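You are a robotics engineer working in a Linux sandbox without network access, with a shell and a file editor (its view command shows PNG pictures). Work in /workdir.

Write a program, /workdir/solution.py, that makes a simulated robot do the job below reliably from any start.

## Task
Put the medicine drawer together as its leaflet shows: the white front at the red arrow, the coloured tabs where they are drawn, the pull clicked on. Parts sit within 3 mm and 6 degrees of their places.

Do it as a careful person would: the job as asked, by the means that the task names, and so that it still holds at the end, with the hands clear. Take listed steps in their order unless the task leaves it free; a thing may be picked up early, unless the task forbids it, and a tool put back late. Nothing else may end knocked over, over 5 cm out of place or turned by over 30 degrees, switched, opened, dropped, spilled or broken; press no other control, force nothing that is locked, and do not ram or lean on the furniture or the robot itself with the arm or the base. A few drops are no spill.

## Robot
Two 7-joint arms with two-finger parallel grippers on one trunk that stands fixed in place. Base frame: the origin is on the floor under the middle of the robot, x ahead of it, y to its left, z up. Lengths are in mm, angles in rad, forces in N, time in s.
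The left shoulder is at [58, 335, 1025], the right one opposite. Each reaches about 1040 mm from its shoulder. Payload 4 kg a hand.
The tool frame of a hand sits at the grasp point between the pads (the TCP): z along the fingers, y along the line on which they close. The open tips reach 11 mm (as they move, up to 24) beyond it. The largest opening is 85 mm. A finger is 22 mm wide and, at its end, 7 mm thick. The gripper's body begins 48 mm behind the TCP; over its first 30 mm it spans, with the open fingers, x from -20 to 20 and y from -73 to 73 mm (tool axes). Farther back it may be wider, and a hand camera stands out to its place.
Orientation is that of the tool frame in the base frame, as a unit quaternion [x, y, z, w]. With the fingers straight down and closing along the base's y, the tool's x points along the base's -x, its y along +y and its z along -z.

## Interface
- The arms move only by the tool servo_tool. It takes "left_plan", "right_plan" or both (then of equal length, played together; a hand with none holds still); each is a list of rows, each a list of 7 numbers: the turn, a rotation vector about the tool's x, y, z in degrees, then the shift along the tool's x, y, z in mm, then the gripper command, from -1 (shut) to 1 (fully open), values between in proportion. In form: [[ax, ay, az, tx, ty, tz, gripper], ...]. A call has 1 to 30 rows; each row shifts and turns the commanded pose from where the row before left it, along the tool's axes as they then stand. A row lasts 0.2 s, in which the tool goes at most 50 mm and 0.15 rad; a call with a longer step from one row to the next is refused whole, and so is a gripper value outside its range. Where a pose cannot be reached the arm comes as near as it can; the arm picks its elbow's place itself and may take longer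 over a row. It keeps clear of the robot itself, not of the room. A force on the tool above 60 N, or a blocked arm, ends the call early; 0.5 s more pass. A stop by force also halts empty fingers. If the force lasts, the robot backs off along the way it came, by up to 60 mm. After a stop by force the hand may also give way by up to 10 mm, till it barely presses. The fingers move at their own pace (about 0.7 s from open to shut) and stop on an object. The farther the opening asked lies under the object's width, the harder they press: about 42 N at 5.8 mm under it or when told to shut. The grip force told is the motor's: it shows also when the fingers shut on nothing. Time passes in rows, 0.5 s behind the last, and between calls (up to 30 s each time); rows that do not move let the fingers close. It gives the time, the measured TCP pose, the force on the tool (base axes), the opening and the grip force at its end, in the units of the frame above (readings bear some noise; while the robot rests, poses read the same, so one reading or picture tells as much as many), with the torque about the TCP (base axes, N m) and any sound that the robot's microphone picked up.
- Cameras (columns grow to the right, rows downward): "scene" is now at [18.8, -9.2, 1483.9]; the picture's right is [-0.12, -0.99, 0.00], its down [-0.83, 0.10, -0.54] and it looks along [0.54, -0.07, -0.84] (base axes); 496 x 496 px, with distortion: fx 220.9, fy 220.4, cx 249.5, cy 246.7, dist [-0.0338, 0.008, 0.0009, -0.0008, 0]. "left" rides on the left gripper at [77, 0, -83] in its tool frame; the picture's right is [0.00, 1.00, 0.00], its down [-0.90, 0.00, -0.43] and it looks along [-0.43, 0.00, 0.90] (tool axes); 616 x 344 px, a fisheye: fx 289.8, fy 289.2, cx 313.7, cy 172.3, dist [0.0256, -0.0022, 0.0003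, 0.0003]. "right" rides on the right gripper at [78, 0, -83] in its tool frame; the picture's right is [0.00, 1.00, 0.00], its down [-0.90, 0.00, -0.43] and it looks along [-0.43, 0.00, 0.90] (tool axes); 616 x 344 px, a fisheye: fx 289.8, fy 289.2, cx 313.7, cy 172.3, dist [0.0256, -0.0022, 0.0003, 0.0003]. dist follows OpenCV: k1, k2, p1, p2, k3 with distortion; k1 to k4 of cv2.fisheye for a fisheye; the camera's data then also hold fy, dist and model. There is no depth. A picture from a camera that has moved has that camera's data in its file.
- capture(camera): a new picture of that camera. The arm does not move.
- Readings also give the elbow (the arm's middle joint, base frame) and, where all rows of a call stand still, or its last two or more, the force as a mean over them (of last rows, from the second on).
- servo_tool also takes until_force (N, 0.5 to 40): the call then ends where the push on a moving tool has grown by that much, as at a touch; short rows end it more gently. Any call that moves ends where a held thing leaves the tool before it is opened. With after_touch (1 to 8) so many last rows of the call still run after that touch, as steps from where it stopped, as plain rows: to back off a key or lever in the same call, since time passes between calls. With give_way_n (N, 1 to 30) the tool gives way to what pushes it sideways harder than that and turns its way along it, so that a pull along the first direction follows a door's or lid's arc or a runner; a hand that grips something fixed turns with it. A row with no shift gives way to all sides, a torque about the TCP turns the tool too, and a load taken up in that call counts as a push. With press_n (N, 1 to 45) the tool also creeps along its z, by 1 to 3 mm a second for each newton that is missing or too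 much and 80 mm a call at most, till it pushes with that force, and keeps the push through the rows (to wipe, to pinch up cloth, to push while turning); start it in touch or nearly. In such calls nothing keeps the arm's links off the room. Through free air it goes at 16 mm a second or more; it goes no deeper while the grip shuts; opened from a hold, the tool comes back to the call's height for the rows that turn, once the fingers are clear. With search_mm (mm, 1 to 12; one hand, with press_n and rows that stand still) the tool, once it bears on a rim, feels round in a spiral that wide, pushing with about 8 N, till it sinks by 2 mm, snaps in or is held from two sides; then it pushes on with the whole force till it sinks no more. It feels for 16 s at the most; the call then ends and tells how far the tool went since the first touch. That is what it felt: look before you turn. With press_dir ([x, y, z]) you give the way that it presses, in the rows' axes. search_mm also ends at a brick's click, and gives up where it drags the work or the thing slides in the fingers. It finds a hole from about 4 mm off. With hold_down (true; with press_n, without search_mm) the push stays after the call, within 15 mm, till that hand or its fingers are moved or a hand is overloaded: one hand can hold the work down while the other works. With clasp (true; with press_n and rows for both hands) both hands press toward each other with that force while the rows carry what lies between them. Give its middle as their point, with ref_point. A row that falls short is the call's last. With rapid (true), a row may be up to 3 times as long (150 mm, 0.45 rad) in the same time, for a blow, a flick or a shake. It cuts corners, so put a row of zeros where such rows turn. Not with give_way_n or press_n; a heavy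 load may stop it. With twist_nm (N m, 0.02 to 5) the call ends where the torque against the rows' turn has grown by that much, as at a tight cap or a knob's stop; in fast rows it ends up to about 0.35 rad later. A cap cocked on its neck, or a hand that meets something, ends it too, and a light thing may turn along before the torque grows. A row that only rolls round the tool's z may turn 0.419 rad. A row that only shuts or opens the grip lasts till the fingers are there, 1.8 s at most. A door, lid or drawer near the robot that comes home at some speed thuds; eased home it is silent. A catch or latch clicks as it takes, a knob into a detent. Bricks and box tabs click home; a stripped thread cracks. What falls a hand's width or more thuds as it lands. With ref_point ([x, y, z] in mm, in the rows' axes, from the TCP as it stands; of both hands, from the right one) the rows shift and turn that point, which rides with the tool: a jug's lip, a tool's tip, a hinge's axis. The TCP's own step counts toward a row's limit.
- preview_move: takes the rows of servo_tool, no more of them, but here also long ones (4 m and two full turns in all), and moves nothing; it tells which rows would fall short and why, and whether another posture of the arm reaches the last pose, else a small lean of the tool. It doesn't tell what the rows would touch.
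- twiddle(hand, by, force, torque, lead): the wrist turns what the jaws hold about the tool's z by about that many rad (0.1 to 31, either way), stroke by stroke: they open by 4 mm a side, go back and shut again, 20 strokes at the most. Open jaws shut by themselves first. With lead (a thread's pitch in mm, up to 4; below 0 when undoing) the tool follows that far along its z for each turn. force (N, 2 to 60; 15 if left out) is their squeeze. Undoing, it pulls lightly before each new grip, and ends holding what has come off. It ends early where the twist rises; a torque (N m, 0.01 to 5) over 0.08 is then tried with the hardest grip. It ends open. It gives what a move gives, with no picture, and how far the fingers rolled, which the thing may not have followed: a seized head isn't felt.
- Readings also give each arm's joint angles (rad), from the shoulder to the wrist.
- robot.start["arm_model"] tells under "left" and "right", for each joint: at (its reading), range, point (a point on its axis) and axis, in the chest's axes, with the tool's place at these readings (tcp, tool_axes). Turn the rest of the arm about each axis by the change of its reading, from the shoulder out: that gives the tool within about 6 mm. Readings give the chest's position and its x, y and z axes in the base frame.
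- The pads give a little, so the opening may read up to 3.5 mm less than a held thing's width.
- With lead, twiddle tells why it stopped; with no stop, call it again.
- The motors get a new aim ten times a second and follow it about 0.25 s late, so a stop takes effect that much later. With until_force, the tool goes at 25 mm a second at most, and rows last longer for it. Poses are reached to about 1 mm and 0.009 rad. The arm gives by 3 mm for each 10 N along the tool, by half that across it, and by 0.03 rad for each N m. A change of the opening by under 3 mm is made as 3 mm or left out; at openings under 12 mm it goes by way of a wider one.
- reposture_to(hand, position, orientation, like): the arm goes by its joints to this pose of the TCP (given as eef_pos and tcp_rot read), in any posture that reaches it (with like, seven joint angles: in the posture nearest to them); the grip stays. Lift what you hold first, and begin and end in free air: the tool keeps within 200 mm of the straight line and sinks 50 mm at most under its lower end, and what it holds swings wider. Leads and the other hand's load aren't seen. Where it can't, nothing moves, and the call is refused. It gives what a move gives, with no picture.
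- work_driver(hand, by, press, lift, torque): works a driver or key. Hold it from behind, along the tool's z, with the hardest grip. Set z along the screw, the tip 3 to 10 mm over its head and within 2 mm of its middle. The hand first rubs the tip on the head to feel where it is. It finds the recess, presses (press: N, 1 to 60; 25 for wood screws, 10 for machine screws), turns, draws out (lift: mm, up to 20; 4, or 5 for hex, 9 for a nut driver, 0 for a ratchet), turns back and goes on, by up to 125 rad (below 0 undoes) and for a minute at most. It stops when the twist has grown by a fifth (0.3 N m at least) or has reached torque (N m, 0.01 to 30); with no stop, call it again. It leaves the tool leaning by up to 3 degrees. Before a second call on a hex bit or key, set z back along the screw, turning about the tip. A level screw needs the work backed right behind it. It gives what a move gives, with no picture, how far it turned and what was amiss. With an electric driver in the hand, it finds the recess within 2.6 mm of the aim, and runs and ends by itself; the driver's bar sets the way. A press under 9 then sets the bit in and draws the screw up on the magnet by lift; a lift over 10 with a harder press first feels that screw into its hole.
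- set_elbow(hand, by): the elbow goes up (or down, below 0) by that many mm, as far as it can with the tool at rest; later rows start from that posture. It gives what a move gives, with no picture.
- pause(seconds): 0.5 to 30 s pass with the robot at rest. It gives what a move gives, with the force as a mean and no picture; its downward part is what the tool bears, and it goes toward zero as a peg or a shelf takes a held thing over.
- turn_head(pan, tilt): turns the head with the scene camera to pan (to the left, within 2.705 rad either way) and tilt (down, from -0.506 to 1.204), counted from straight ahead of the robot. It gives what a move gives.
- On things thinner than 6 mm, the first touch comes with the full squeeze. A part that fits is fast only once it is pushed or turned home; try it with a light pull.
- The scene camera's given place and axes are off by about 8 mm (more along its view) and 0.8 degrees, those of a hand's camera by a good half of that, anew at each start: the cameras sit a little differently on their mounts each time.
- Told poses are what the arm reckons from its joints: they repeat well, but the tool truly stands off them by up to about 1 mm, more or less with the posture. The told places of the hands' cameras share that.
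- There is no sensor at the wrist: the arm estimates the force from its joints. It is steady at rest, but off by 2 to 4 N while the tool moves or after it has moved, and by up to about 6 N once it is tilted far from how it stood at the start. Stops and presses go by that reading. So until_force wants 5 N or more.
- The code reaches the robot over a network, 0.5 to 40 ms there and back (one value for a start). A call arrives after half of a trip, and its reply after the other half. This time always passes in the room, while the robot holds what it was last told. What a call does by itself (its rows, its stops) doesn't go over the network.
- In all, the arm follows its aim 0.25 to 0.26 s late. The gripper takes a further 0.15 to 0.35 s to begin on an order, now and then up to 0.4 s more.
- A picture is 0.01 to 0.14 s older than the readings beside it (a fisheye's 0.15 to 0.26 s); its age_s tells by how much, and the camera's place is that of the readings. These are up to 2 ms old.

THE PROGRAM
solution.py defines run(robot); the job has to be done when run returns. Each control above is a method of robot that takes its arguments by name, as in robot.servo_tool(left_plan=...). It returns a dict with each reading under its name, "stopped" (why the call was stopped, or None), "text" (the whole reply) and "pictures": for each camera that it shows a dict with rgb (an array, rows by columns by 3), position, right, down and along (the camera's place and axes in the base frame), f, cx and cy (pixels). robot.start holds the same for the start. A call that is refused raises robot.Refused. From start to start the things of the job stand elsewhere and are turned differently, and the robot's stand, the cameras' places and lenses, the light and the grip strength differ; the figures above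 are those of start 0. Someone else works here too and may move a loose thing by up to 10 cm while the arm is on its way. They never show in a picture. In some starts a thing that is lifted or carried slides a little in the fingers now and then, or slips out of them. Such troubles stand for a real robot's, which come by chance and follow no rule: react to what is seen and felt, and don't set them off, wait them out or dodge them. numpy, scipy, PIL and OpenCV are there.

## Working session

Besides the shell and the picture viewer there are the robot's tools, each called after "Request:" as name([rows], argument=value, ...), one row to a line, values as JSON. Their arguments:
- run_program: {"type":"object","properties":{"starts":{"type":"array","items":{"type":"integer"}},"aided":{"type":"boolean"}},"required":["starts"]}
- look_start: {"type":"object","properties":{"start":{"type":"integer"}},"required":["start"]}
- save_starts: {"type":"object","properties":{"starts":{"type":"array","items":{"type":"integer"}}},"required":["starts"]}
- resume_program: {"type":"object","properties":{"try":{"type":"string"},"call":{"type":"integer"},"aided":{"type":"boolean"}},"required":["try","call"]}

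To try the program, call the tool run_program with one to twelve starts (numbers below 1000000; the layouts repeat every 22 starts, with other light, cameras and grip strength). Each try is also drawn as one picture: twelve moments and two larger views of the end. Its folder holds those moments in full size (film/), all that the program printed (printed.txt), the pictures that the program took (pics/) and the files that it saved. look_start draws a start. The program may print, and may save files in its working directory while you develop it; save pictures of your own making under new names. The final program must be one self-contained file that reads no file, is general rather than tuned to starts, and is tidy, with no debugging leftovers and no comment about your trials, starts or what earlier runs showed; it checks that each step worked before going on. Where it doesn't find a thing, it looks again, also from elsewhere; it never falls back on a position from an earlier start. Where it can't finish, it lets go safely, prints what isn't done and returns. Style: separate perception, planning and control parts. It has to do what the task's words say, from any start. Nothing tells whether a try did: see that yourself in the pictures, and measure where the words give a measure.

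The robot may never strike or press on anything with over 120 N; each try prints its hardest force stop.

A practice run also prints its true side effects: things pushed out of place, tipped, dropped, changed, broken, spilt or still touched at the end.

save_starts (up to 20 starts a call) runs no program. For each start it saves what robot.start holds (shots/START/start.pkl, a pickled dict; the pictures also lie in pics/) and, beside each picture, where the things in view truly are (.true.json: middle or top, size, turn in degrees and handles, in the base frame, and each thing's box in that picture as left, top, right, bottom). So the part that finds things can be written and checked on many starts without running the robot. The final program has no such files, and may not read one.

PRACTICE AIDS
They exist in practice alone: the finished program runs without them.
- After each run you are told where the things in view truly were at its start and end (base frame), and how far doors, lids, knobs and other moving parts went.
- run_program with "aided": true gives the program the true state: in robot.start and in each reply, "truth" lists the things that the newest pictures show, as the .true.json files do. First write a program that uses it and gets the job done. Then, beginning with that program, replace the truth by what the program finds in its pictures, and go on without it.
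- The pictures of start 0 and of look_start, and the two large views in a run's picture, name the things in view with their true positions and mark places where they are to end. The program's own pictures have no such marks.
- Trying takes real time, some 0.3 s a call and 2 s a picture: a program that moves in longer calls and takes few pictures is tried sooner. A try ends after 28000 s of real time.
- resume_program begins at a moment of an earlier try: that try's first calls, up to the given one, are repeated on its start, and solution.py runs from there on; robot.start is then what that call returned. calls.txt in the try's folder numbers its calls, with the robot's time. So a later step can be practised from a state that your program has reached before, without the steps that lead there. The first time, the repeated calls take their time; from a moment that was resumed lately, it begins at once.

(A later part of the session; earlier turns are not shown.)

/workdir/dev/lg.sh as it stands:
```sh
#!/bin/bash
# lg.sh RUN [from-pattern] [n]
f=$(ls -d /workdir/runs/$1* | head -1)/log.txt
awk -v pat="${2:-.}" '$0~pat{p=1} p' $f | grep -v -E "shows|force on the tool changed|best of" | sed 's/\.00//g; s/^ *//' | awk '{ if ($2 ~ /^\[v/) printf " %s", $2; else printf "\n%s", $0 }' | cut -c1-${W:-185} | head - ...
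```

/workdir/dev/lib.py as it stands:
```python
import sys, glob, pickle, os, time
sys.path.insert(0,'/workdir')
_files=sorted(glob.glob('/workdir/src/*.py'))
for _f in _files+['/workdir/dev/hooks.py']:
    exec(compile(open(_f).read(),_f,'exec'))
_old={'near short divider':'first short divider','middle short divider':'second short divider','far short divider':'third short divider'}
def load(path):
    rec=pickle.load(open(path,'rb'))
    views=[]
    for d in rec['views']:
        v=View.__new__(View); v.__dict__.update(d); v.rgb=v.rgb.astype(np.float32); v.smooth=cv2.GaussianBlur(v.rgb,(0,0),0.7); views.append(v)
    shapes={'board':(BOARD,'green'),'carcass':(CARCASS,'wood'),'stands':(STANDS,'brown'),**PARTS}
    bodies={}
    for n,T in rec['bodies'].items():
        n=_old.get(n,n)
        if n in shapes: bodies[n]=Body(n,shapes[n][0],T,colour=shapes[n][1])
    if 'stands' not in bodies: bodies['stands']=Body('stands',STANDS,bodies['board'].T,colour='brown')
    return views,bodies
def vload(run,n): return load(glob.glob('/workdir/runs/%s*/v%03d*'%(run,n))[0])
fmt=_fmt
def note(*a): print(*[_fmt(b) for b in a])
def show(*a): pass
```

```bash
cd /workdir && cat src/40_control.py src/50_plan.py
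```

```text
# ----------------------------------------------------------------------------
# Control
# ----------------------------------------------------------------------------
OPEN = 85.0
UPPER_ARM, FOREARM, WRIST = 421.0, 314.4, 309.5     # the last from the wrist's centre to the TCP
REACH = 733.5                                       # from the shoulder to the wrist's centre
ELBOW_OUT = np.radians(10)
EASY_POSTURE = [-0.55, 0.2, 0.0, 1.8, -0.45, 1.1, 1.5]
CAMERA = np.array([77.5, 0, -83])
CAMERA_SLANT = 25.5


def hand_axes(heading, tilt=0.0):
    """Fingers down, the camera's side toward heading, the fingers swung that way by tilt."""
    return turn(heading * Z) @ turn(-tilt * Y) @ np.diag([1.0, -1.0, -1.0])


def heading_and_swing(R):
    """Splits a hand's axes into a heading and the swing that takes it off the vertical."""
    swing = unit(np.cross(-Z, R[:, 2])) * angle_between(-Z, R[:, 2])
    side = turn(-swing) @ R[:, 0]
    return np.degrees(np.arctan2(side[1], side[0])), swing


def tip_reach(width):
    """How far the finger tips reach beyond the TCP at an opening."""
    return 11 + 0.96 * (np.sqrt(57.5 ** 2 - (width / 2 - 5.5) ** 2) - 44)


def hand_boxes(width, spare=0.0, margin=0.0, sweep=0.0):
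    """The room that the hand takes while it opens from width by spare and draws back by sweep."""
    a, b, tip = width / 2, min(width + spare, OPEN) / 2, tip_reach(width)
    links, knuckles = max(b + 33, b / 2 + 47), max(b + 33, 63)
    boxes = np.array(both_sides(-11, 11, a, b + 7, tip - 38, tip)
                     + both_sides(-8, 8, a, b + 14, tip - 38, tip - 5)
                     + both_sides(-14, 14, a, b + 22, tip - 50, tip - 37)
                     + both_sides(-14, 14, a, b + 33, tip - 60, tip - 42)
                     + [box(-20, 20, -links, links, tip - 72, tip - 52),
                        box(-20, 20, -knuckles, knuckles, -92, tip - 70),
                        box(-38, 38, -43, 43, -142, -86), box(-47, 47, -47, 47, -355, -142),
                        box(-58, -30, -20, 20, -128, -78), box(30, 88, -46, 46, -180, -138),
                        box(30, 97, -18, 18, -120, -66)])                      # the last is the camera
    return boxes + [[-margin, -margin, -sweep], [margin, margin, 0]]


class Arm:
    """One arm: what it can reach, and its moves along straight lines."""

    def __init__(self, rig, name):
        self.rig, self.name = rig, name
        self.side = 1 if name == "left" else -1
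        model = rig.readings["arm_model"][name]
        chest = pose(rig.readings["chest position"], np.array(rig.readings["chest axes"], float).T)
        self.shoulder = carry(chest, [*model["point"][0][:2], model["point"][1][2]])
        self.mount = np.eye(4)
        self.opening = OPEN

    def read(self, key):
        return np.array(self.rig.readings[f"{self.name}_{key}"], float)

    @property
    def other(self):
        return self.rig.right if self is self.rig.left else self.rig.left

    @property
    def T(self):
        return pose(self.read("eef_pos"), Rotation.from_quat(self.read("tcp_rot")).as_matrix())

    @property
    def width(self):
        return float(self.read("width"))

    @property
    def is_loaded(self):
        return self.opening == 0 and self.width > 1.0

    def holds(self, width, slack=0.0):
        """Whether the shut fingers have something about that wide, or wider by slack, between them."""
        return self.opening == 0 and abs(self.width - width - slack / 2) < min(0.5 * width, 4.0) + slack / 2

    def forearm(self, poses):
        """At poses of the TCP: the wrist's centre, the forearm's direction and the way that the elbow bends."""
        wrist = carry(poses, -WRIST * Z)
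        along = unit(wrist - self.shoulder)
        up = unit(Z - along * along[..., 2:])
        bulge = np.cos(ELBOW_OUT) * up + np.sin(ELBOW_OUT) * self.side * np.cross(up, along)
        span = np.clip(length(wrist - self.shoulder), 150, REACH)[..., None]
        foot = (UPPER_ARM ** 2 - FOREARM ** 2 + span ** 2) / (2 * span)
        fore = unit((span - foot) * along - np.sqrt(UPPER_ARM ** 2 - foot ** 2) * bulge)
        return wrist, fore, unit(fore * dot(fore, bulge)[..., None] - bulge)

    def joints(self, poses):
        """The arm's stretch and the wrist's twist, bend and roll at poses of the TCP."""
        wrist, fore, inward = self.forearm(poses)
        x, y, z = np.moveaxis(poses[..., :3, :3], -1, 0)
        twist = np.degrees(np.arctan2(dot(z, np.cross(fore, inward)), dot(z, inward)))
        roll = np.degrees(np.arctan2(-dot(fore, y), dot(fore, x)))
        return length(wrist - self.shoulder), twist, angle_between(fore, z), roll

    def spine(self, poses):
        """Points along the arm from the elbow to the gripper's body."""
        wrist, fore, _ = self.forearm(poses)
        return np.stack([wrist - d * fore for d in np.linspace(FOREARM, 0, 6)]
                        + [wrist + d * poses[..., :3, 2] for d in (50, 100)], axis=-2)

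    def from_other(self, poses, other_poses):
        """The room between this arm's links and the other's."""
        between = self.spine(poses)[..., None, :] - self.other.spine(other_poses)[..., None, :, :]
        return length(between).min((-1, -2)) - 130

    def slacks(self, poses):
        """How far each joint is from its end or from where the wrist would flip over."""
        stretch, twist, bend, roll = self.joints(poses)
        return np.stack([6 * (REACH - stretch), (stretch - 330) / 2, 140 - np.abs(twist),
                         2 * (114 - bend), 2 * (bend - 16), 170 - np.abs(roll)], axis=-1)

    def strain(self, poses):
        """The cost of poses: near 0 where they are easy, infinite where they are out of reach."""
        slacks = self.slacks(poses)
        return np.where(slacks.min(-1) > 0, np.exp(-np.abs(slacks)[..., None] / (20, 9)).dot((1, 4)).sum(-1), np.inf)

    def leaned(self, poses, pivot=None, limit=REACH - 8):
        """The poses, leaned about their TCP or a pivot as little as it takes to be reached."""
        pivot = poses[..., :3, 3] if pivot is None else pivot
        wrist, shoulder = carry(poses, -WRIST * Z) - pivot, self.shoulder - pivot
        r, d = length(wrist), length(shoulder)
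        allowed = np.degrees(np.arccos(np.clip((r * r + d * d - limit ** 2) / (2 * r * d), -1, 1)))
        lean = np.maximum(angle_between(wrist, shoulder) - allowed, 0)
        return turned_about(poses, pivot, unit(np.cross(wrist, shoulder)) * lean[..., None])

    def line(self, start, target, step):
        """Poses a row apart on a straight line, turning the way round that the wrist can."""
        (h0, s0), (h1, s1) = heading_and_swing(start[:3, :3]), heading_and_swing(target[:3, :3])
        shift, short = target[:3, 3] - start[:3, 3], (h1 - h0 + 180) % 360 - 180
        for spin in (short, short - 360 * np.sign(short)):
            angle = np.hypot(1.1 * spin, 1.2 * length(s1 - s0))
            count = int(max(1, np.ceil(length(shift) / step), np.ceil(angle / 7)))
            t = np.arange(1, count + 1)[:, None] / count
            poses = pose(start[:3, 3] + t * shift, turn(s0 + t * (s1 - s0)) @ hand_axes(h0 + t * spin))
            if abs(short) < 20 or np.abs(np.diff(self.joints(np.r_[[start], poses])[3])).max() < 180:
                break
        return list(poses)

    def path(self, targets, step=40.0, start=None):
        """Poses a row apart from here through the targets, with a row of rest at each corner."""
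        poses = [self.T if start is None else start]
        for target in targets:
            if not near(poses[-1], target, 0.01, 0.01):
                poses += poses[-1:] * (len(poses) > 1) + self.line(poses[-1], target, step)
        return np.array(poses)

    def row(self, step=np.zeros(6)):
        return [float(v) for v in (*step[3:], *step[:3], 2 * self.opening / OPEN - 1)]

    def rows(self, path, rest=0):
        return [self.row(difference(a, b)) for a, b in zip(path, path[1:])] + [self.row()] * rest

    def move(self, *targets, step=40.0, rest=0, **options):
        """Goes through the targets; returns why it was stopped, if it was."""
        return self.rig.play({self: self.rows(self.path(targets, step), rest)}, **options)

    def reposture(self, T):
        """Goes by the joints to a pose, with the elbow up and the wrist unwound; free air only."""
        self.rig.call("reposture_to", hand=self.name, position=T[:3, 3].tolist(), like=EASY_POSTURE,
                      orientation=Rotation.from_matrix(T[:3, :3]).as_quat().tolist())
        note("reposture", self.read("joint angles"), self.joints(T), difference(T, self.T))

    def settle(self, T, close=0.3, tries=2, rest=0):
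        """Gets the hand's readings onto a pose; a small hop gets over the servo's dead band."""
        for _ in range(tries):
            if length((T - self.T)[:2, 3]) < close and near(self.T, T, 0.8, 0.3):
                break
            self.move(shifted(T, 2 * Z), T, step=15, rest=rest)

    def grip(self, opening):
        """Sets the fingers and waits till they stand."""
        self.opening = float(np.clip(opening, 0, OPEN))
        self.rig.play({self: [self.row()] * 2})

    def press_down(self, force, rows=8):
        """Pushes straight down for a while."""
        way = [float(v) for v in -self.T[2, :3]]
        self.rig.play({self: [self.row()] * rows}, press_n=float(force), press_dir=way)


class Rig:
    """The robot: its two arms, its cameras and its latest readings."""

    def __init__(self, robot):
        self.robot, self.readings = robot, dict(robot.start)
        self.left, self.right = Arm(self, "left"), Arm(self, "right")
        self.arms = (self.left, self.right)
        self.holds = {}         # {arm: hold} for the arms that carry a part
        self.heard = ""

    @property
    def has_clicked(self):
        return "snap" in self.heard

    def call(self, name, **arguments):
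        try:
            reply = getattr(self.robot, name)(**arguments)
        except self.robot.Refused as refusal:
            raise Trouble(f"the robot refused a move: {refusal}") from refusal
        self.readings.update(reply)
        return reply

    def play(self, plans, **options):
        """Plays the rows {arm: rows} together; returns why they were stopped, if they were."""
        count = max(len(rows) for rows in plans.values())
        plans = {arm: rows + [arm.row()] * (count - len(rows)) for arm, rows in plans.items()}
        for first in range(0, count, 30):
            rows = {f"{arm.name}_plan": rows[first:first + 30] for arm, rows in plans.items()}
            reply = self.call("servo_tool", **rows, **options)
            self.heard += reply["text"]
            if any(f"({arm.name} hand): the held thing left" in reply["text"] for arm in self.holds):
                note("DROP at", [a.T[:3, 3] for a in plans])
                raise Trouble("the part slipped out of the fingers")
            if reply["stopped"]:
                return str(reply["stopped"])
        return None

    def travel(self, paths, rest=0):
        """Moves the arms along their paths {arm: poses} through free air; they have to arrive."""
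        stopped = self.play({arm: arm.rows(path, rest) for arm, path in paths.items()})
        for arm, path in paths.items():
            if not stopped and not near(arm.T, path[-1], 3, 1.5) and near(arm.T, path[-1], 40, 20):
                note("short of", difference(arm.T, path[-1]))
                stopped = arm.move(path[-1], step=15, rest=rest)
            if not near(arm.T, path[-1], 6, 3):
                note("NOT THERE", difference(arm.T, path[-1]), arm.read("joint angles"), arm.slacks(path[-1]))
                raise Trouble(f"the {arm.name} hand did not get to its place ({stopped or 'out of reach'})")

    def look(self, arm=None):
        """A view from an arm's camera, or from the head's."""
        name = arm.name if arm else "scene"
        picture = self.call("capture", camera=name)["pictures"][name]
        hands = [(hand_boxes(a.width, margin=1.5)[:-1 if a is arm else None], a.T @ pose(Z)) for a in self.arms]
        return View(picture, name, arm.mount if arm else None, hands)


# ----------------------------------------------------------------------------
# Planning
# ----------------------------------------------------------------------------
STANDOFF = 70.0                 # from where a hand looks at its grasp
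HOVER = 13.0                    # over the mouth of the grooves
RUN_UP = 11.0                   # behind a part, fingers come down to shove it
HANDOVER_COST = 5.0
SKEWS = (15, -15, 30, -30, 45, -45)
MEETING_SPOTS = np.array([(-60, 0, 190), *itertools.product((-40, 10), (-190, 190), (80, 115, 150, 190))], float)
ROOMS = ((22, 3.0, 0.0), (12, 2.0, 0.6), (7, 0.7, 1.6))     # spare opening, margin round the hand, cost


@dataclass
class Grasps:
    """Poses of the TCP in a part's frame, with the fingers' widths and a cost for each."""
    poses: np.ndarray
    widths: np.ndarray
    costs: np.ndarray

    def __getitem__(self, index):
        return Grasps(self.poses[index], self.widths[index], self.costs[index])

    def costing(self, costs):
        return Grasps(self.poses, self.widths, costs)

    def cheapest(self, count):
        """The indices of the cheapest grasps, and of as many spread over the dearer ones."""
        order = np.argsort(self.costs)[:np.isfinite(self.costs).sum()]
        return np.r_[order[:count], order[count::max(1, len(order) // count)]]


@dataclass
class Hold:
    """How an arm holds, or is to hold, a part."""
    arm: Arm
    part: Body
    grasp: np.ndarray
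    width: float

    @property
    def grasps(self):
        return Grasps(self.grasp[None], np.array([self.width]), np.zeros(1))

    def height_in(self, place):
        """How high over its seat the part is by the arm's readings."""
        return difference(place.at(), self.arm.T @ inverse(self.grasp))[2]


def pinches(shape, closing):
    """Ways to pinch a shape along one axis: (pose of the finger tips, width, cost, thickness if flush)."""
    u, v = (axis for axis in range(3) if axis != closing)
    counts = np.where(np.arange(3) == closing, 1, np.clip(np.ceil(2 * shape.size), 1, 100)).astype(int)
    cell = shape.size / counts
    cells = shape.low + (np.array(list(np.ndindex(*counts))) + 0.5) * cell
    flat = cells[:, None, [u, v]]
    inside = ((flat > shape.boxes[:, 0, [u, v]]) & (flat < shape.boxes[:, 1, [u, v]])).all(2)
    cells, inside = cells[inside.any(1)], inside[inside.any(1)]
    tops = np.where(inside, shape.boxes[:, 1, closing], -np.inf).max(1)
    bottoms = np.where(inside, shape.boxes[:, 0, closing], np.inf).min(1)
    thin, step = min(u, v, key=lambda axis: shape.size[axis]), 4 if shape.size.max() < 70 else 8
    for angle in np.radians(np.arange(0, 360, 15)):
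        y, z = np.eye(3)[closing], np.cos(angle) * np.eye(3)[u] + np.sin(angle) * np.eye(3)[v]
        x = np.cross(y, z)
        across, along = (cells - shape.middle) @ x, (cells - shape.middle) @ z
< truncated lines 306-537 >
...              raise
        grasps, poses, spares = takes[arm]
        self.tried.append((part, poses[i]))
        hold = Hold(arm, part, grasps.poses[i], grasps.widths[i])
        return hold, inverse(part.T) @ poses[i], hold.width + spares[i]

    def push(self, part, place):
        """The hold in which shut fingers stand on the middle of a part's top."""
        above = (part.shape.high[2] + 1) * Z
        top = above - cast(part.shape.boxes, above + 3 * Y, -Z[None]) * Z
        heading, tilt = combinations(np.arange(0, 360, 90), (-15, 0, 15, 30))
        poses = backed(pose(top + 11 * np.sin(np.radians(abs(tilt))) * Z, hand_axes(heading, tilt)), tip_reach(0))
        pushes = Grasps(poses, np.zeros(len(poses)), abs(tilt[:, 0]) / 10)
        costs = np.array([pushes.costs + self.puts(arm, part, place, pushes, [3.0])[0] for arm in self.arms])
        if np.isinf(costs.min()):
            raise Trouble(f"there is no way to push the {part.name} down")
        k, i = np.unravel_index(costs.argmin(), costs.shape)
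        return Hold(self.arms[k], part, poses[i], 0.0)


class NoGrasp(Trouble):
    """No hand can take a part as it lies."""


class ShovePlanner:
    """Finds how shut fingers can shove a part that no hand can take to where one can."""

    def __init__(self, scene, grasps):
        self.scene, self.grasps = scene, grasps
        self.tried = []             # (where the part lay, way) of the shoves so far

    def slides(self, part):
        """The level ways along which a part is free to slide on the board, each with its distances."""
        board, distances = self.scene.board.T, np.arange(0, 111, 3.0)
        ways = [unit(s * part.T[:3, 1] * (1, 1, 0)) for s in (-1, 1) if abs(part.T[2, 1]) < 0.7]
        for way in [turn(angle * Z) @ board[:3, 0] for angle in range(0, 360, 45)] + ways:
            poses = shifted(part.T, distances[:, None] * way)
            gap = np.array([gaps(part.shape.boxes, poses, *body.thing) for body in self.scene.bodies(part)])
            out = (np.abs(carry(inverse(board) @ poses, part.shape.middle) + 10 * X)[:, :2] - (130, 275)).max(1)
            free = np.minimum.accumulate((gap > np.minimum(gap[:, :1], 0) - 1.2).all(0) & (out <= max(out[0], 0)))
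            if free[4]:
                yield way, distances[free][:3:-1][::4][::-1]

    def fingers(self, arm, part, way):
        """Poses of shut fingers that are about to touch a part from behind, and their costs."""
        side, tips = np.cross(Z, way), hand_boxes(0)[:2]
        points = carry(part.T, part.shape.points) - part.middle
        strip = points[np.abs(points @ side) < 20]
        rear = strip[strip @ way < (strip @ way).min() + 8]
        aside, below, heading, tilt, roll = combinations(
            np.arange(-15, 16, 1.5), (1.5, 3, 6, 10, 16, 22), np.arange(0, 360, 90), (-20, 0, 20, 40), (-20, 0, 20))
        R = hand_axes(np.degrees(np.arctan2(way[1], way[0])) + heading, tilt) @ turn(roll * X)
        corners = carry(pose(R=R), box_corners(tips)[:, 1::2].reshape(-1, 3))
        touch = part.middle + (rear @ way).min() * way + aside * side + (rear[:, 2].max() - below) * Z
        poses = pose(touch - (corners @ way).max(1)[:, None] * way - (corners @ side).mean(1)[:, None] * side
                     - corners[..., 2].min(1)[:, None] * Z, R)
        costs = arm.strain(poses) + slant(poses) + (np.abs(aside) / 8 + np.abs(roll) / 20)[:, 0]
        i = np.flatnonzero(np.isfinite(costs) & (gaps(tips, shifted(poses, 8 * way), *part.thing) < -1))
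        i = i[clearance(hand_boxes(0), poses[i], self.scene.obstacles(part), 2.0) > 0.5]
        i = i[clearance(hand_boxes(0, sweep=STANDOFF), shifted(poses[i], -RUN_UP * way), [part], 4.0) > 3]
        flesh = np.random.default_rng(0).uniform((-10, -6, -19), (10, 6, -1), (500, 3)) + tip_reach(0) * Z
        pressed = inverse(part.T) @ shifted(poses[i], 8 * way)
        bite = np.array([part.shape.contains(carry(T, flesh)).sum() for T in pressed])
        return poses[i], costs[i] + 20 / np.sqrt(bite + 1)

    def ease(self, part, shift):
        """The cost of taking a part after a shift."""
        moved = Body(part.name, part.shape, shifted(part.T, shift))
        costs = np.sort(np.concatenate([self.grasps.takes(arm, part, moved)[0].costs for arm in self.grasps.arms]))
        return np.minimum(costs[:30], 25 + shift[0] / 10).mean()

    def shove(self, part):
        """The best shove as (arm, its pose at the first touch, shift)."""
        plans, obstacles, hand = [], self.scene.obstacles(part), hand_boxes(0, sweep=STANDOFF)
        for way, distances in self.slides(part):
            gains = [self.ease(part, d * way) + d / 40 for d in distances]
            doubt = 10 * min(8 * np.abs(way @ part.T[:3, :3] * part.T[2, :3]).max(), 1)      # it may tip as it goes
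            doubt += sum(6 * (length(part.middle - middle) < 10 and way @ old > 0.9) for middle, old in self.tried)
            for arm in self.grasps.arms:
                poses, costs = self.fingers(arm, part, way)
                gap, gone = np.full(len(poses), 8.0), -RUN_UP
                for distance, gain in zip(distances, gains):
                    for d in np.linspace(gone, distance, 2 + int((distance - gone) / 13)):
                        i = np.flatnonzero(gap > 0.5)
                        gap[i] = np.minimum(gap[i], clearance(hand, shifted(poses[i], d * way), obstacles, 8.0))
                    gone, total = distance, costs + 2 * tightness(gap, 0.5) + arm.strain(shifted(poses, distance * way))
                    if np.isfinite(total).any():
                        plans.append((gain + doubt + total.min() / 2, arm, poses[total.argmin()], distance * way))
        if not plans:
            raise NoGrasp(f"there is no way to hold or shove the {part.name}")
        _, arm, T, shift = min(plans, key=lambda plan: plan[0])
        self.tried.append((part.middle, unit(shift)))
        note("SHOVE", part.name, arm.name, _, self.ease(part, shift), shift, T[:3, 2], T[:3, 0])
        return arm, T, shift


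class MotionPlanner:
    """Finds free ways for the hands, and poses from which their cameras see well."""

    def __init__(self, scene, holds):
        self.scene, self.holds = scene, holds

    def pieces(self, arm):
        """The hand and its load, each as (boxes, pose in the tool's frame)."""
        hold = self.holds.get(arm)
        if hold:
            return [(hand_boxes(hold.width), np.eye(4)), (hold.part.shape.boxes, inverse(hold.grasp))]
        return [(hand_boxes(min(arm.width, arm.opening), abs(arm.width - arm.opening)), np.eye(4))]

    def room(self, arm, poses):
        obstacles = self.scene.obstacles(*(hold.part for hold in self.holds.values()))
        return np.min([clearance(boxes, poses @ T, obstacles, 10.0) for boxes, T in self.pieces(arm)], axis=0)

    def apart(self, arm, poses, other_poses):
        """How far the two hands with their loads are from each other."""
        hands = [gaps(a, poses @ A, b, other_poses @ B) for a, A in self.pieces(arm) for b, B in self.pieces(arm.other)]
        return np.min(hands + [arm.from_other(poses, other_poses)], axis=0)

    def raised(self, arm, T, height):
        """A pose, lifted till the hand and its load are that high over the board."""
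        lowest = min(carry(T @ local, box_corners(boxes))[..., 2].min() for boxes, local in self.pieces(arm))
        return arm.leaned(shifted(T, max(self.scene.level + height - lowest, 0) * Z), limit=REACH - 2)

    def is_free(self, arm, corners):
        """Whether the way through the corners can be gone; it may not get tighter than a tight end is."""
        ends = self.room(arm, np.array([corners[0], corners[-1]]))
        for k, (a, b) in enumerate(zip(corners, corners[1:])):
            poses = np.array([a, *arm.line(a, b, 15.0)])
            least, shift = 8.0, unit((b - a)[:3, 3])
            straight = abs(shift[2]) > 0.999 or (arm not in self.holds and abs(shift @ a[:3, 2]) > 0.999)
            for end, leg in zip(ends, (0, len(corners) - 2)):
                if k == leg and (straight or end > 4):
                    least = min(least, end - (1.5 if straight else 0.1))
            slacks = arm.slacks(poses)
            if ((slacks < np.minimum(slacks[[0, -1]].min(0), 0) - 5).any()
                    or np.abs(np.diff(arm.joints(poses)[3])).max() > 90 or self.room(arm, poses).min() < least):
                return False
        return True

    def ways(self, arm, target):
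        """Free paths to a pose: straight or over the things, then by drawing back and by swerves to the arm's side."""
        if near(arm.T, target, 1, 0.5):
            yield np.array([arm.T])
        for swerves, back in itertools.product(((0, 0), (0, 1), (1, 0), (1, 1), None), (0, STANDOFF)):
            start, end = (arm.leaned(backed(T, back), limit=REACH) for T in (arm.T, target))
            for height in (-np.inf, 90, 130, 190):
                up, over = self.raised(arm, start, height), self.raised(arm, end, height)
                wide = [arm.leaned(shifted(T, (-30, arm.side * 120, 0))) for T in (up, over)]
                middle = list(itertools.compress(wide, swerves)) if swerves else [parked(arm)]
                corners = [arm.T]
                for T in (start, up, *middle, over, end, target):
                    corners += [] if near(T, corners[-1], 0.01, 0.01) else [T]
                if len(corners) > 1 and self.is_free(arm, corners):
                    yield arm.path(corners[1:])
                    break

    def together(self, arm, target, other_target):
        """Paths for both hands on which they stay apart; one may have to wait for the other."""
        found, own, others = [], [], []
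        for a, b in itertools.zip_longest(self.ways(arm, target), self.ways(arm.other, other_target)):
            pairs = [(earlier, b) for earlier in own if b is not None]
            others += [b] * (b is not None)
            pairs += [(a, other) for other in others if a is not None]
            own += [a] * (a is not None)
            for a, b in pairs:
                for delay in (0, 6, -6, len(a), -len(b)):
                    count = max(len(a) + max(-delay, 0), len(b) + max(delay, 0))
                    A, B = (path[np.clip(np.arange(count) - max(wait, 0), 0, len(path) - 1)]
                            for path, wait in ((a, -delay), (b, delay)))
                    apart = self.apart(arm, A, B)
                    lack = max(min(18, apart[0] - 2, apart[-1] - 2) - apart.min(), 0)
                    if lack == 0 or apart.min() > 6:
                        found.append((lack, count, {arm: A, arm.other: B}))
            if any(lack == 0 for lack, _, _ in found):
                break
        return min(found, key=lambda paths: paths[:2])[2] if found else None

    def free_spot(self, hold):
        """The hand's pose that lays its part on the most open spot of the board."""
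        arm, board = hold.arm, self.scene.board
        T = arm.T @ inverse(hold.grasp)
        corners = carry(T, box_corners(hold.part.shape.outline)[0])
        foot = np.r_[corners.mean(0)[:2], corners[:, 2].min()]
        spots = carry(board.T, grid({0: (140, 10), 1: (280, 10)})[:, :3] + (-10, 0, 1))
        poses = shifted(arm.T, spots - foot)
        others = self.scene.bodies(hold.part, board)
        room = np.min([clearance(boxes, poses @ local, others, 40.0) for boxes, local in self.pieces(arm)], axis=0)
        return poses[(arm.strain(poses) - room / 10 + length(spots - foot) / 500).argmin()]

    def outlooks(self, arm, point, distance):
        """Poses in reach from which a hand's camera looks at a point, their costs, and the lines of sight."""
        angles = np.arange(0, 360, 20)
        heading, tilt, roll, farther = combinations(angles, (30, 42, 54), angles, (0, 40, 80))
        R = hand_axes(heading, tilt) @ turn(roll * Z)
        poses = camera_pose(point - (distance + farther) * R[:, :, 2], R @ turn((CAMERA_SLANT - 6) * Y))
        winding = (np.array(arm.joints(poses)).T - arm.joints(parked(arm)))[:, [1, 3]] / (110, 170)
        crossing = np.exp(-arm.side * arm.forearm(poses)[0][:, 1] / 70)
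        costs = arm.strain(poses) + dot(winding, winding) + crossing + (((tilt - 40) / 20) ** 2 + farther / 45)[:, 0]
        i = np.flatnonzero(np.isfinite(costs))
        i = i[clearance(hand_boxes(OPEN), poses[i], self.scene.obstacles(), 20.0) > 15]
        return poses[i], costs[i], R[i, :, 2]

    def shares_seen(self, poses, points, things):
        """The share of the points that an open hand's camera sees from each pose."""
        fingers = hand_boxes(OPEN)[:8]
        return np.array([in_sight(carry(T, CAMERA), points, things + [(fingers, T)]).mean() for T in poses])

    def watches(self, hold, place):
        """The best poses for the free hand to watch a held part go into its place."""
        arm, shape, T = hold.arm.other, hold.part.shape, place.at(place.depth)
        holder = T @ hold.grasp
        poses, costs, sights = self.outlooks(arm, carry(T, 10 * Z), 160 + 0.4 * shape.size.max())
        for other in (shifted(holder, 50 * Z), holder, place.at() @ hold.grasp):
            hands = gaps(hand_boxes(OPEN), poses, hand_boxes(hold.width, 11), other)
            costs = costs + tightness(np.minimum(arm.from_other(poses, other), hands) / 10, 2.4) / 2
        costs += 4 * (1 - np.abs(sights @ holder[:3, 1])) + 0.4 * (sights[:, 0] < 0)
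        best = np.argsort(costs)[:min(40, np.isfinite(costs).sum())]
        things = [body.thing for body in self.scene.bodies(hold.part)] + [(hand_boxes(hold.width), holder)]
        points = carry(T, shape.points[::len(shape.points) // 80])
        return list(poses[best[np.argsort(costs[best] - 4 * self.shares_seen(poses[best], points, things))[:6]]])

    def facing(self, arm, frame):
        """The best poses from which a hand's camera faces the x-y plane of a frame."""
        poses, costs, sights = self.outlooks(arm, frame[:3, 3], 150)
        return poses[np.argsort(costs + 20 * sights @ frame[:3, 2])[:5]]

    def close_ups(self, arms, part, count=3):
        """Arms and poses for close looks at a loose part from several sides."""
        things = [body.thing for body in self.scene.bodies(part)]
        points = carry(part.T, part.shape.points[::len(part.shape.points) // 60])
        options = []
        for arm in arms:
            poses, costs, sights = self.outlooks(arm, part.middle, 165 + 0.3 * part.shape.size.max())
            i = np.argsort(costs)[:250]
            costs = costs[i] - 4 * self.shares_seen(poses[i], points, things)
            options += [[cost, arm, T, unit(sight[:2])] for T, cost, sight in zip(poses[i], costs, sights[i])]
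        chosen = []
        for _ in range(count if options else 0):
            _, arm, T, side = min(options, key=lambda option: option[0])
            chosen.append((arm, T))
            for option in options:
                option[0] += 5 * max(option[3] @ side, 0) ** 2
        return chosen
```

```bash
cd /workdir && W=200 dev/lg.sh 035_start33 "PICK blue" 22; ls runs/035_start33 | grep -E "^v0(39|4[0-4])"; cat dev/crops.py | head -40; cat dev/v.py | head -40
```

```text
337.2 PICK blue tab r w10.8 tip[0 2 13] z[0 0.50 -0.87] x[0 0.90 0.50] 22 skew 1.57 [v036_pick]
345.1 reached [0.11 0.06 0.42 0.06 -0.09 -0.04] [0.30 0.40 0.10]
346.8 gripped 10.90 10.80 [1.40 0.40 0.10] [0.12 0.27 0.20 -0.06 -0.18 0.10]
348.2 lifted 10.90
348.2 plans [1.13]
351.9 in fingers 2 [256.08 257.50] 257.50 0.60
351.9 measure [0.90 0.50] [-0 0.24 -1.48 -1.04 -0.47 -0.11] base [0.65 0.70] [v037_held]
351.9 miss [-0.09 -0.01 9.03 -0.93 -0.40 -0.22] 1.08
357.3 in fingers 2 [257.24 257.27] 257.27 0.64
357.3 measure [1 0.53] [0.15 -0.19 1.47 -0.17 -0.67 -0.13] base [0.69 0.69] [v038_held]
357.3 miss [0.30 0.56 1.08 -0.09 -0.72 -0.49] 1.08
365.0 lowered [0.49 0.14 -0.30 0.06 -0.30 -0.20] [0.30 0.90 5.10]
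367.9 in place [0.73]
367.9 SEATED blue tab True [0.16 0.64 -0.77 0.08 -0.11 -0.19] [v039_done]
367.9 checkpoint at call 212 [v040_close]
379.8 FIND pull 1103 0.43 0.96 0.75 [-137.75 -186.73 0.98 -1.30 -0.67 168.33]
379.8 rest 1 [0.45]
379.8 plans [2.60 2.08]
379.8 PICK pull r w14.6 tip[0 2 29] z[0 0.26 -0.97] x[0 1 0.30] 22 skew 0 [v041_pick]
406.8 reached [-0.43 0.32 -0.38 -0.01 -0.05 0.04] [0.10 0.80 2.10]
409.4 gripped 0 14.60 [-0.50 0.10 1.40] [-0.21 0.18 -0.53 -0.01 -0.05 0.04]
v039_done.pkl
v040_close.pkl
v041_pick.pkl
v042_search.pkl
v043_close.pkl
v044_pick.pkl
# crops.py out.png RUN part n n n ... : raw crops round a part (add 'o' as last arg for overlay)
from lib import *
ov=sys.argv[-1]=='o'; ims=[]
for n in sys.argv[4:len(sys.argv)-ov]:
    views,B=vload(sys.argv[2],int(n)); part=[b for k,b in B.items() if sys.argv[3] in k][0]
    for v in views:
        px=v.project(part.corners); c=(px.min(0)+px.max(0))/2; r=max((px.max(0)-px.min(0)).max()/2*1.1,30); s=160/r
        im=overlay(v,list(B.values()) if ov else [],s); M=np.float32([[1,0,160-c[0]*s],[0,1,160-c[1]*s]])
        im=cv2.warpAffine(im,M,(320,320)); cv2.putText(im,n,(3,14),0,0.5,(0,255,255),1); ims.append(im)
while len(ims)%4: ims.append(ims[0]*0)
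cv2.imwrite(sys.argv[1],np.vstack([np.hstack(ims[i:i+4]) for i in range(0,len(ims),4)]))
# usage: v.py out.png run pkl-prefix[:viewidx[:x0,y0,x1,y1[:scale[:raw]]]] ...
from lib import *
out=sys.argv[1]; run_=glob.glob('/workdir/runs/'+sys.argv[2]+'*')[0]
ims=[]
for a in sys.argv[3:]:
    p=a.split(':')
    views,bodies=load(glob.glob(run_+'/v%03d*'%int(p[0]))[0])
    idx=range(len(views)) if len(p)<2 or p[1]=='' else [int(p[1])]
    for i in idx:
        s=float(p[3]) if len(p)>3 and p[3] else (2 if len(p)<3 else 4)
        im=overlay(views[i],[] if len(p)>4 else list(bodies.values()),s)
        if len(p)>2 and p[2]:
            x0,y0,x1,y1=[int(int(v)*s) for v in p[2].split(',')]; im=im[y0:y1,x0:x1]
        ims.append(im)
W=1300; rows=[];cur=[];w=0
for im in ims:
    if cur and w+im.shape[1]>W: rows.append(cur);cur=[];w=0
    cur.append(im);w+=im.shape[1]
rows.append(cur)
W=max(sum(i.shape[1] for i in r) for r in rows)
o=[]
for r in rows:
    h=max(i.shape[0] for i in r); c=np.zeros((h,W,3),np.uint8);x=0
    for i in r: c[:i.shape[0],x:x+i.shape[1]]=i;x+=i.shape[1]
    o.append(c)
cv2.imwrite(out,np.vstack(o))
```

```bash
cd /workdir && cat src/35_scene.py
```

```text
# Spreads of what a fit may change: shifts along, then turns about the body's x, y and z.
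FLAT = 0.01
ON_TABLE = (30, 30, 30, FLAT, FLAT, 5)
ON_BOARD = (3, 3, FLAT, FLAT, FLAT, 2)
IN_STAND = (0.5, 3, 0.3, 0.2, 2, 0.4)
LOOSE = (3, 3, 3, 6, 6, 6)
ASTRAY = (8, 8, 8, 10, 10, 10)
SEATED = (0.3, 0.3, 0.15, 0.1, 0.4, 0.2)
RESTING = (0.5, 0.5, 0.5, 0.7, 0.7, 0.7)
PUT_IN = (0.5, 1.0, 2, 1, 1, 0.5)
BETWEEN_PADS = (2, 1, 2, 1, 2, 1)
JOLTS = np.r_[np.zeros((1, 6)), np.random.default_rng(0).normal(0, 4, (6, 6))]
SHAKE = grid({0: (4, 0.5), 1: (4, 0.5), 2: (2, 1)})
SCRAPES = grid({0: (15, 1), 1: (15, 1), 5: (5, 1)})
REMOVALS = grid({0: (110, 10), 1: (110, 10), 5: (30, 5)})
SLIPS = sorted([*grid({0: (12, 12), 2: (12, 12), 4: (24, 12)}), *grid({3: (8, 16), 4: (24, 12)})], key=length)
SLIDES = grid({0: (7.2, 0.8), 1: (1.6, 0.8), 2: (7.2, 0.8), 4: (6, 1.2)})


@dataclass(order=True)
class Guess:
    """A pose that a part may have, ranked by its merit."""
    merit: float
    edges: float                # the share of its edges that the pictures confirm
    T: np.ndarray = field(compare=False)


class Scene:
    """What is where: the board with its stands, the carcass and the parts."""

    def __init__(self, T):
        self.board = Body("board", BOARD, T, colour="green")
        self.carcass = Body("carcass", CARCASS, np.eye(4), self.board, "wood")
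        self.stands, self.table, self.beside, *self.aprons = (
            Body("fixture", shape, np.eye(4), self.board, "brown" if shape is STANDS else "table")
            for shape in (STANDS, TABLE, BESIDE, *APRONS))
        self.parts = {name: Body(name, shape, home, self.board, colour)
                      for name, (shape, colour, home) in PARTS.items()}
        self.missing = set()        # parts that are not where they were believed to be
        self.strayed = set()        # parts that have lain loose, so that they may be turned over

    @property
    def level(self):
        return self.board.T[2, 3]

    def bodies(self, *but):
        known = [self.board, self.stands, self.carcass, *self.parts.values()]
        return [body for body in known if body not in but and not self.missing.intersection(body.chain)]

    def obstacles(self, *but):
        return self.bodies(*but) + [self.table, self.beside]

    def on(self, base, *but):
        return [body for body in self.bodies(*but) if base in body.chain]

    def lock(self, views, base, *but):
        """Sets the views right by the edges of a base and of what rests on it; returns their votes."""
        wanted = self.on(base, *but)
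        for view in views:
            nudge(view, [view], self.bodies(), wanted, SHAKE)
        fit(views, self.bodies(), dict.fromkeys({base, self.carcass}, ON_BOARD), wanted=wanted)
        return edge_votes(views, self.bodies(), [base, self.stands] if base is self.board else wanted)

    def likely_spots(self, views, base, count=3):
        """The poses round its own at which the board or the carcass covers most of what has its colour."""
        others, moves, spots = self.bodies(*self.on(base)) + self.aprons[1:], motion(REMOVALS), []
        cover = sum(Evidence(view, base, others).cover(base.T @ moves, 3.0) for view in views)
        for _ in range(count):
            move = moves[cover.argmax()]
            spots.append(base.local @ move)
            cover[near(move, moves, 15, 7)] = -np.inf
        return spots

    def follow(self, views, base, *but):
        """Sets the views right by the board or the carcass, which is searched for if it is not where it was."""
        def guess_from(local, scales=(1, 0.3)):
            base.put(local, base.base)
            for view in views:
                view.error = np.eye(4)
            for scale in scales:
                nudge(base, views, self.bodies(), self.on(base, *but), scale * SCRAPES)
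            votes = self.lock(views, base, *but)
            return Guess((votes - 0.45).sum(), share(votes), base.local)

        first = base.local
        guesses = [guess_from(first, ())]
        if guesses[0].edges < 0.6:
            guesses[0].merit = max(guesses[0].merit, 0) + 25        # a change needs clear evidence
            guesses += map(guess_from, [first] + self.likely_spots(views, base))
            guesses += map(guess_from, max(guesses).T @ pose(np.outer((-50, -5, 5, 50), X)))    # grooves look alike
            note("follow", base.name, [g.edges for g in guesses], difference(first, max(guesses).T))
            guess_from(max(guesses).T, ())

    def lock_on_all(self, views):
        """Sets the views right by everything, after finding how far the board and the carcass have slid."""
        for base in (self.board, self.carcass, self.board):
            self.follow(views, base)

    def face_arrow(self, views):
        """Turns the carcass's frame so that its front is the end with the red arrow."""
        patch = grid({0: (22, 1), 1: (12, 1)})[:, :3] + (-80, 0, FLOOR + 0.1)
        redness = []
        for T in (self.carcass.T, self.carcass.T @ CARCASS.flip(180 * Z)):
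            points = carry(T, patch)
            shades = [tints(view.colours(points))[view.sees(points, self.bodies()), 0] for view in views]
            redness.append(max(shade.max() - np.median(shade) if len(shade) else 0 for shade in shades))
        note("arrow", redness)
        if redness[1] > redness[0]:
            self.carcass.put(self.carcass.local @ CARCASS.flip(180 * Z), self.board)

    def turn_by_notches(self, views, part, margin):
        """Turns a part's frame to a lookalike whose notches and grooves show better, by a margin, than its own."""
        bodies, first, results = self.bodies(part) + [part], part.local, []
        for F in part.shape.lookalikes:
            part.put(first @ F, part.base)
            fit(views, bodies, {part: RESTING}, (2, 1.5), arm_error=None, wanted=[part])
            score = -margin * len(results[:1])
            for edges in (Edges(view, part, bodies) for view in views):
                edges.keep(part.shape.telltales(edges.points, edges.directions))
                if len(edges.points):
                    score += (np.minimum(edges.profiles(1)[1].max(1) / 12, 1) - 0.5).sum()
            results.append((score, part.local))
        note("notches", [r[0] for r in results])
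        part.put(max(results, key=lambda result: result[0])[1], part.base)

    def turn_by_lettering(self, views, plate):
        """Turns the name plate's frame over if its lettering shows in the lower half."""
        halves = carry(plate.T, [LETTERING, LETTERING * (1, 1, -1) + PLATE.size[2] * Z])
        points, upright = halves.reshape(-1, 3), 0.0
        for view in views:
            seen = view.sees(points, self.bodies()).reshape(halves.shape[:3]).all(0)
            shade = tints(view.colours(points))[:, 2].reshape(halves.shape[:3])
            upper, lower = np.minimum(np.abs(shade[..., 4:] - 2 * shade[..., 2:-2] + shade[..., :-4]), 0.15)
            facing = unit(view.T[:3, 3] - plate.middle) @ plate.T[:3, 0]
            upright += facing ** 2 * (upper - lower)[seen[:, 4:] & seen[:, :-4]].sum()
        note("lettering", upright)
        if upright < -0.5:
            plate.put(plate.local @ PLATE.flip(180 * X), plate.base)

    def turn_right(self, views, part, margin=0.0):
        """Settles which way round a part is, where its outline leaves that open."""
        if part.shape is PLATE:
            self.turn_by_lettering(views, part)
        elif part.shape is not PULL:
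            self.turn_by_notches(views, part, margin)

    def slide(self, views, part):
        """Fits a part that lies loose by sliding and turning it on what bears it."""
        carrier = Body("carrier", None, pose(part.middle))
        part.put_at(part.T, carrier)
        fit(views, self.bodies(), {carrier: ON_BOARD})
        part.put_at(part.T, self.board)

    def confirm(self, view, part):
        """Sets a view right and tells whether it shows a part where it was."""
        self.lock([view], self.board)
        if part in self.strayed:
            self.slide([view], part)
        else:
            fit([view], self.bodies(), {part: IN_STAND})
        return self.shows([view], part)

    def in_fingers(self, views, part, tips, base):
        """Measures against a base a part that may have slid or tipped between the tips; returns its edge support."""
        self.follow(views, base)
        local, wanted = inverse(tips) @ part.T, self.on(base) + [part]
        evidence, guesses = self.evidence(views, part), []
        for step, slides in [(SLIPS[0], SLIDES / 5)] + [(step, SLIDES) for step in SLIPS]:
            pads = Body("pads", None, tips @ motion(step))
            part.put(local, pads)
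            nudge(pads, views, self.bodies(), [part], slides)
            fit(views, self.bodies(), {pads: BETWEEN_PADS}, wanted=wanted)
            guesses.append(self.judge(part, evidence))
            if len(guesses) > 1 and max(guesses).edges > 0.55:
                break
        note("in fingers", len(guesses), [g.merit for g in guesses[:2]], max(guesses).merit, max(guesses).edges)
        part.put(max(guesses).T)
        edges = max(guesses).edges
        if edges <= 0.55 and part in self.strayed:
            for starts in ([guess.T for guess in sorted(guesses)[-4:]], None):
                edges = self.best_of(part, self.jolted(views, part, starts), evidence)
        if part in self.strayed:
            self.turn_right(views, part, 18)
        free = {**dict.fromkeys(self.on(self.carcass), SEATED), self.carcass: ON_BOARD, part: RESTING}
        fit(views, self.bodies(), free, (2, 1.5), wanted=wanted)
        return edges

    def in_place(self, views, part, place, heights):
        """Measures a part that stands at about one of some heights over its seat; tells whether it is there."""
        self.follow(views, self.carcass, part)
        results = []
        for height in heights:
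            part.put(place.local @ pose(height * Z), place.base)
            nudge(part, views, self.bodies(), [part], grid({1: (2, 1), 2: (2, 0.5)}))
            fit(views, self.bodies(), {part: PUT_IN}, wanted=self.on(self.carcass))
            results.append((support(views, self.bodies(), [part]), part.local))
        note("in place", [r[0] for r in results])
        edges, local = max(results, key=lambda result: result[0])
        part.put(local, place.base)
        return place.has(part) and (edges > 0.45 or self.shows(views, part))

    def evidence(self, views, part, apron=0):
        return [Evidence(view, part, self.bodies(part) + [self.aprons[apron]]) for view in views]

    def shows(self, views, part):
        """Whether the views show a part where it is believed to be."""
        edges = support(views, self.bodies(), [part])
        colours = overlap(self.evidence(views, part, 1), part.T) if edges < 0.6 else 1.0
        note("shows", part.name, edges, colours)
        return edges + colours / 2 > 0.68 or colours > 0.75

    def jolted(self, views, part, starts=None):
        """A part's pose, and those to which its edges are drawn from afar after small jolts of it or of other poses."""
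        bodies, poses, middle = self.bodies(part) + [part], [part.T], pose(part.shape.middle)
        for start, jolt in itertools.product(starts or [part.T], JOLTS):
            part.put(start @ middle @ motion(jolt) @ inverse(middle))
            fit(views, bodies, {part: ASTRAY}, (12, 8, 5, 3), arm_error=None, wanted=[part])
            poses.append(part.T)
        return poses

    def judge(self, part, evidence):
        """How well edges and colours bear out a part's pose, and that it sinks into nothing."""
        votes = edge_votes([e.view for e in evidence], self.bodies(part) + [part], [part])
        colours = sum(e.about(part.T)[0].sum() for e in evidence)
        sunk = max(-clearance(part.shape.boxes, part.T, self.bodies(part))[0] - 2, 0)
        return Guess((votes - 0.4).sum() + colours / 8 - 20 * sunk, share(votes), part.T)

    def best_of(self, part, poses, evidence):
        """Fits a part from each of some poses and leaves it at the best; returns its edge support."""
        views, guesses = [e.view for e in evidence], []
        for T in poses:
            part.put(T)
            fit(views, self.bodies(part) + [part], {part: LOOSE}, (3, 2, 1.5), arm_error=None, wanted=[part])
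            guesses.append(self.judge(part, evidence))
        part.put(max(guesses).T)
        return max(guesses).edges

    def find(self, views, part, apron=0, close=False):
        """Searches the views for a part in any pose, on an apron or close to where it is believed to be."""
        evidence, obstacles = self.evidence(views, part, apron), self.bodies(part) + [self.table]
        shape, before = self.aprons[apron].shape, part.T
        low, high = np.r_[shape.low[:2], -9], np.r_[shape.high[:2], 110]
        if close:
            middle, radius = carry(inverse(self.board.T), part.middle), part.shape.size.max() / 2 + 20
            low, high = np.maximum(low, middle - radius), np.minimum(high, middle + radius)
        points, weights = likely_points(evidence, self.board.T, low, high)
        for _ in range(3):
            if len(points) < 5:
                break
            poses = likely_poses(evidence, points, weights, obstacles)
            self.best_of(part, poses + [before] * close, evidence)
            self.best_of(part, self.jolted(views, part), evidence)
            edges = self.best_of(part, part.T @ np.array(part.shape.lookalikes), evidence)
            colours, gap = overlap(evidence, part.T), clearance(part.shape.boxes, part.T, obstacles)[0]
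            note("FIND", part.name, len(points), edges, colours, gap, difference(self.board.T, part.T))
            if edges + colours / 2 > 0.6 and colours > 0.3 and abs(gap) < 4:
                part.put_at(part.T, self.board)
                self.missing.discard(part)
                self.strayed.add(part)
                self.turn_right(views, part)
                change = (inverse(before) @ part.T)[:3, :3]
                least_turned = max(part.shape.symmetries, key=lambda S: np.trace(change @ S[:3, :3]))
                part.put(part.local @ least_turned, self.board)
                return True
            elsewhere = length(points - part.middle) > part.shape.size.max() / 2 + 10
            points, weights = points[elsewhere], weights[elsewhere]
        part.put_at(before, self.board)
        return False

    def rest(self, views, part):
        """Lays a found part onto what bears it; one that seems nearly level may be quite so."""
        up = max(np.r_[part.T[:3, :3].T, -part.T[:3, :3].T], key=lambda axis: axis[2])
        tilt, results = angle_between(up, Z), []
        level = turned_about(part.T, part.middle, unit(np.cross(up, Z)) * tilt)
        lifts, core = np.arange(-5, 2.05, 0.1), part.shape.boxes + np.array([[0.3], [-0.3]])
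        for T in [level] * int(tilt < 8) + [part.T] * int(tilt * part.shape.size.max() > 220):
            free = clearance(core, shifted(T, lifts[:, None] * Z), self.bodies(part) + [self.table]) > 0
            borne = free.any() and not free.all()
            part.put_at(shifted(T, (lifts[free][0] + 0.25) * Z) if borne else T, self.board)
            self.slide(views, part)
            results.append((support(views, self.bodies(), [part]) + 0.05 * borne + 0.03 * (T is level), part.local))
        note("rest", tilt, [r[0] for r in results])
        part.put(max(results, key=lambda result: result[0])[1], self.board)
```

```bash
cd /workdir/dev && python3 v.py /tmp/a.png 035_start33 41::0,0,616,344:1 42:1:0,0,616,344:1 42:3:0,0,616,344:1 40:0:0,0,616,344:1; grep -n "" ../runs/035_start33/calls.txt | sed -n 213,230p | cut -c1-260; grep -n -A8 "PICK pull" ../runs/035_start33/log.txt | head -14 | cut -c1-200
```

```text
213:213 372.8 s servo_tool
214:214 372.8 s capture
215:215 376.4 s servo_tool
216:216 376.4 s capture
217:217 379.8 s servo_tool
218:218 379.8 s capture
219:219 401.2 s servo_tool
220:220 403.7 s servo_tool
221:221 403.7 s capture
222:222 405.1 s servo_tool
223:223 406.8 s servo_tool
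224:224 407.9 s servo_tool
225:225 409.4 s servo_tool
226:226 411.1 s servo_tool
227:227 412.4 s servo_tool
228:228 416.8 s servo_tool
229:229 416.8 s capture
230:230 416.8 s capture
219: 379.8 PICK pull r w14.6 tip[0.00 2.00 29.00] z[0.00 0.26 -0.97] x[0.00 1.00 0.30] 22.00 skew 0.00
220- 403.7 shows pull 0.39 0.93
221- 403.7   [v041_pick]
222- 406.8 reached [-0.43 0.32 -0.38 -0.01 -0.05 0.04] [0.10 0.80 2.10]
223- 409.4 gripped 0.00 14.60 [-0.50 0.10 1.40] [-0.21 0.18 -0.53 -0.01 -0.05 0.04]
224- 412.4 TROUBLE the fingers did not get hold of the pull
225- 412.4 checkpoint at call 227
226- 421.5   [v042_search]
227- 421.5 FIND pull 1381 0.49 0.94 -0.20 [-135.27 -123.68 -3.91 -84.72 12.39 142.32]
--
232: 461.0 PICK pull r w62.0 tip[-19.00 0.00 5.00] z[0.26 0.00 -0.97] x[1.00 0.00 0.30] 12.00 skew 0.00
233- 477.1 shows pull 0.52 0.96
234- 477.1   [v044_pick]
235- 480.3 reached [0.14 -0.44 -0.59 0.28 0.17 0.26] [-1.10 0.50 -1.40]
```

View /tmp/a.png

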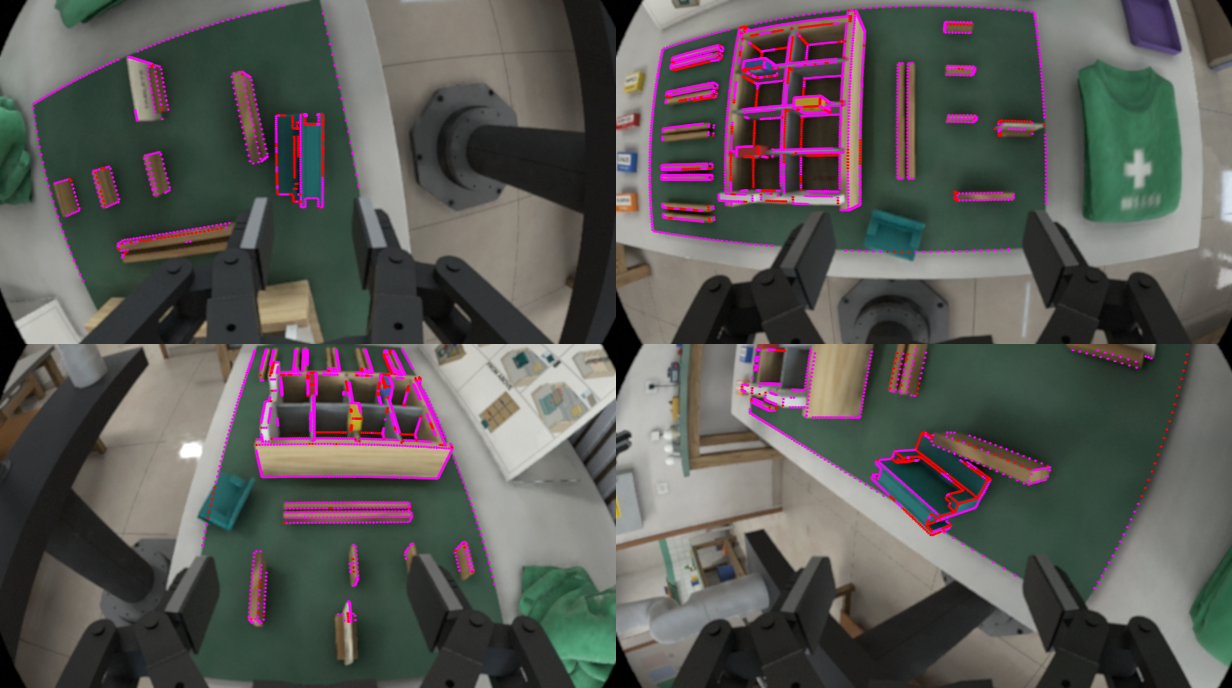

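```bash
cd /workdir && cat > solution.py <<'EOF'
def run(robot):
    r = robot.capture(camera="right")
    print(r["text"][:300])
EOF
```

```text
(no output)
```

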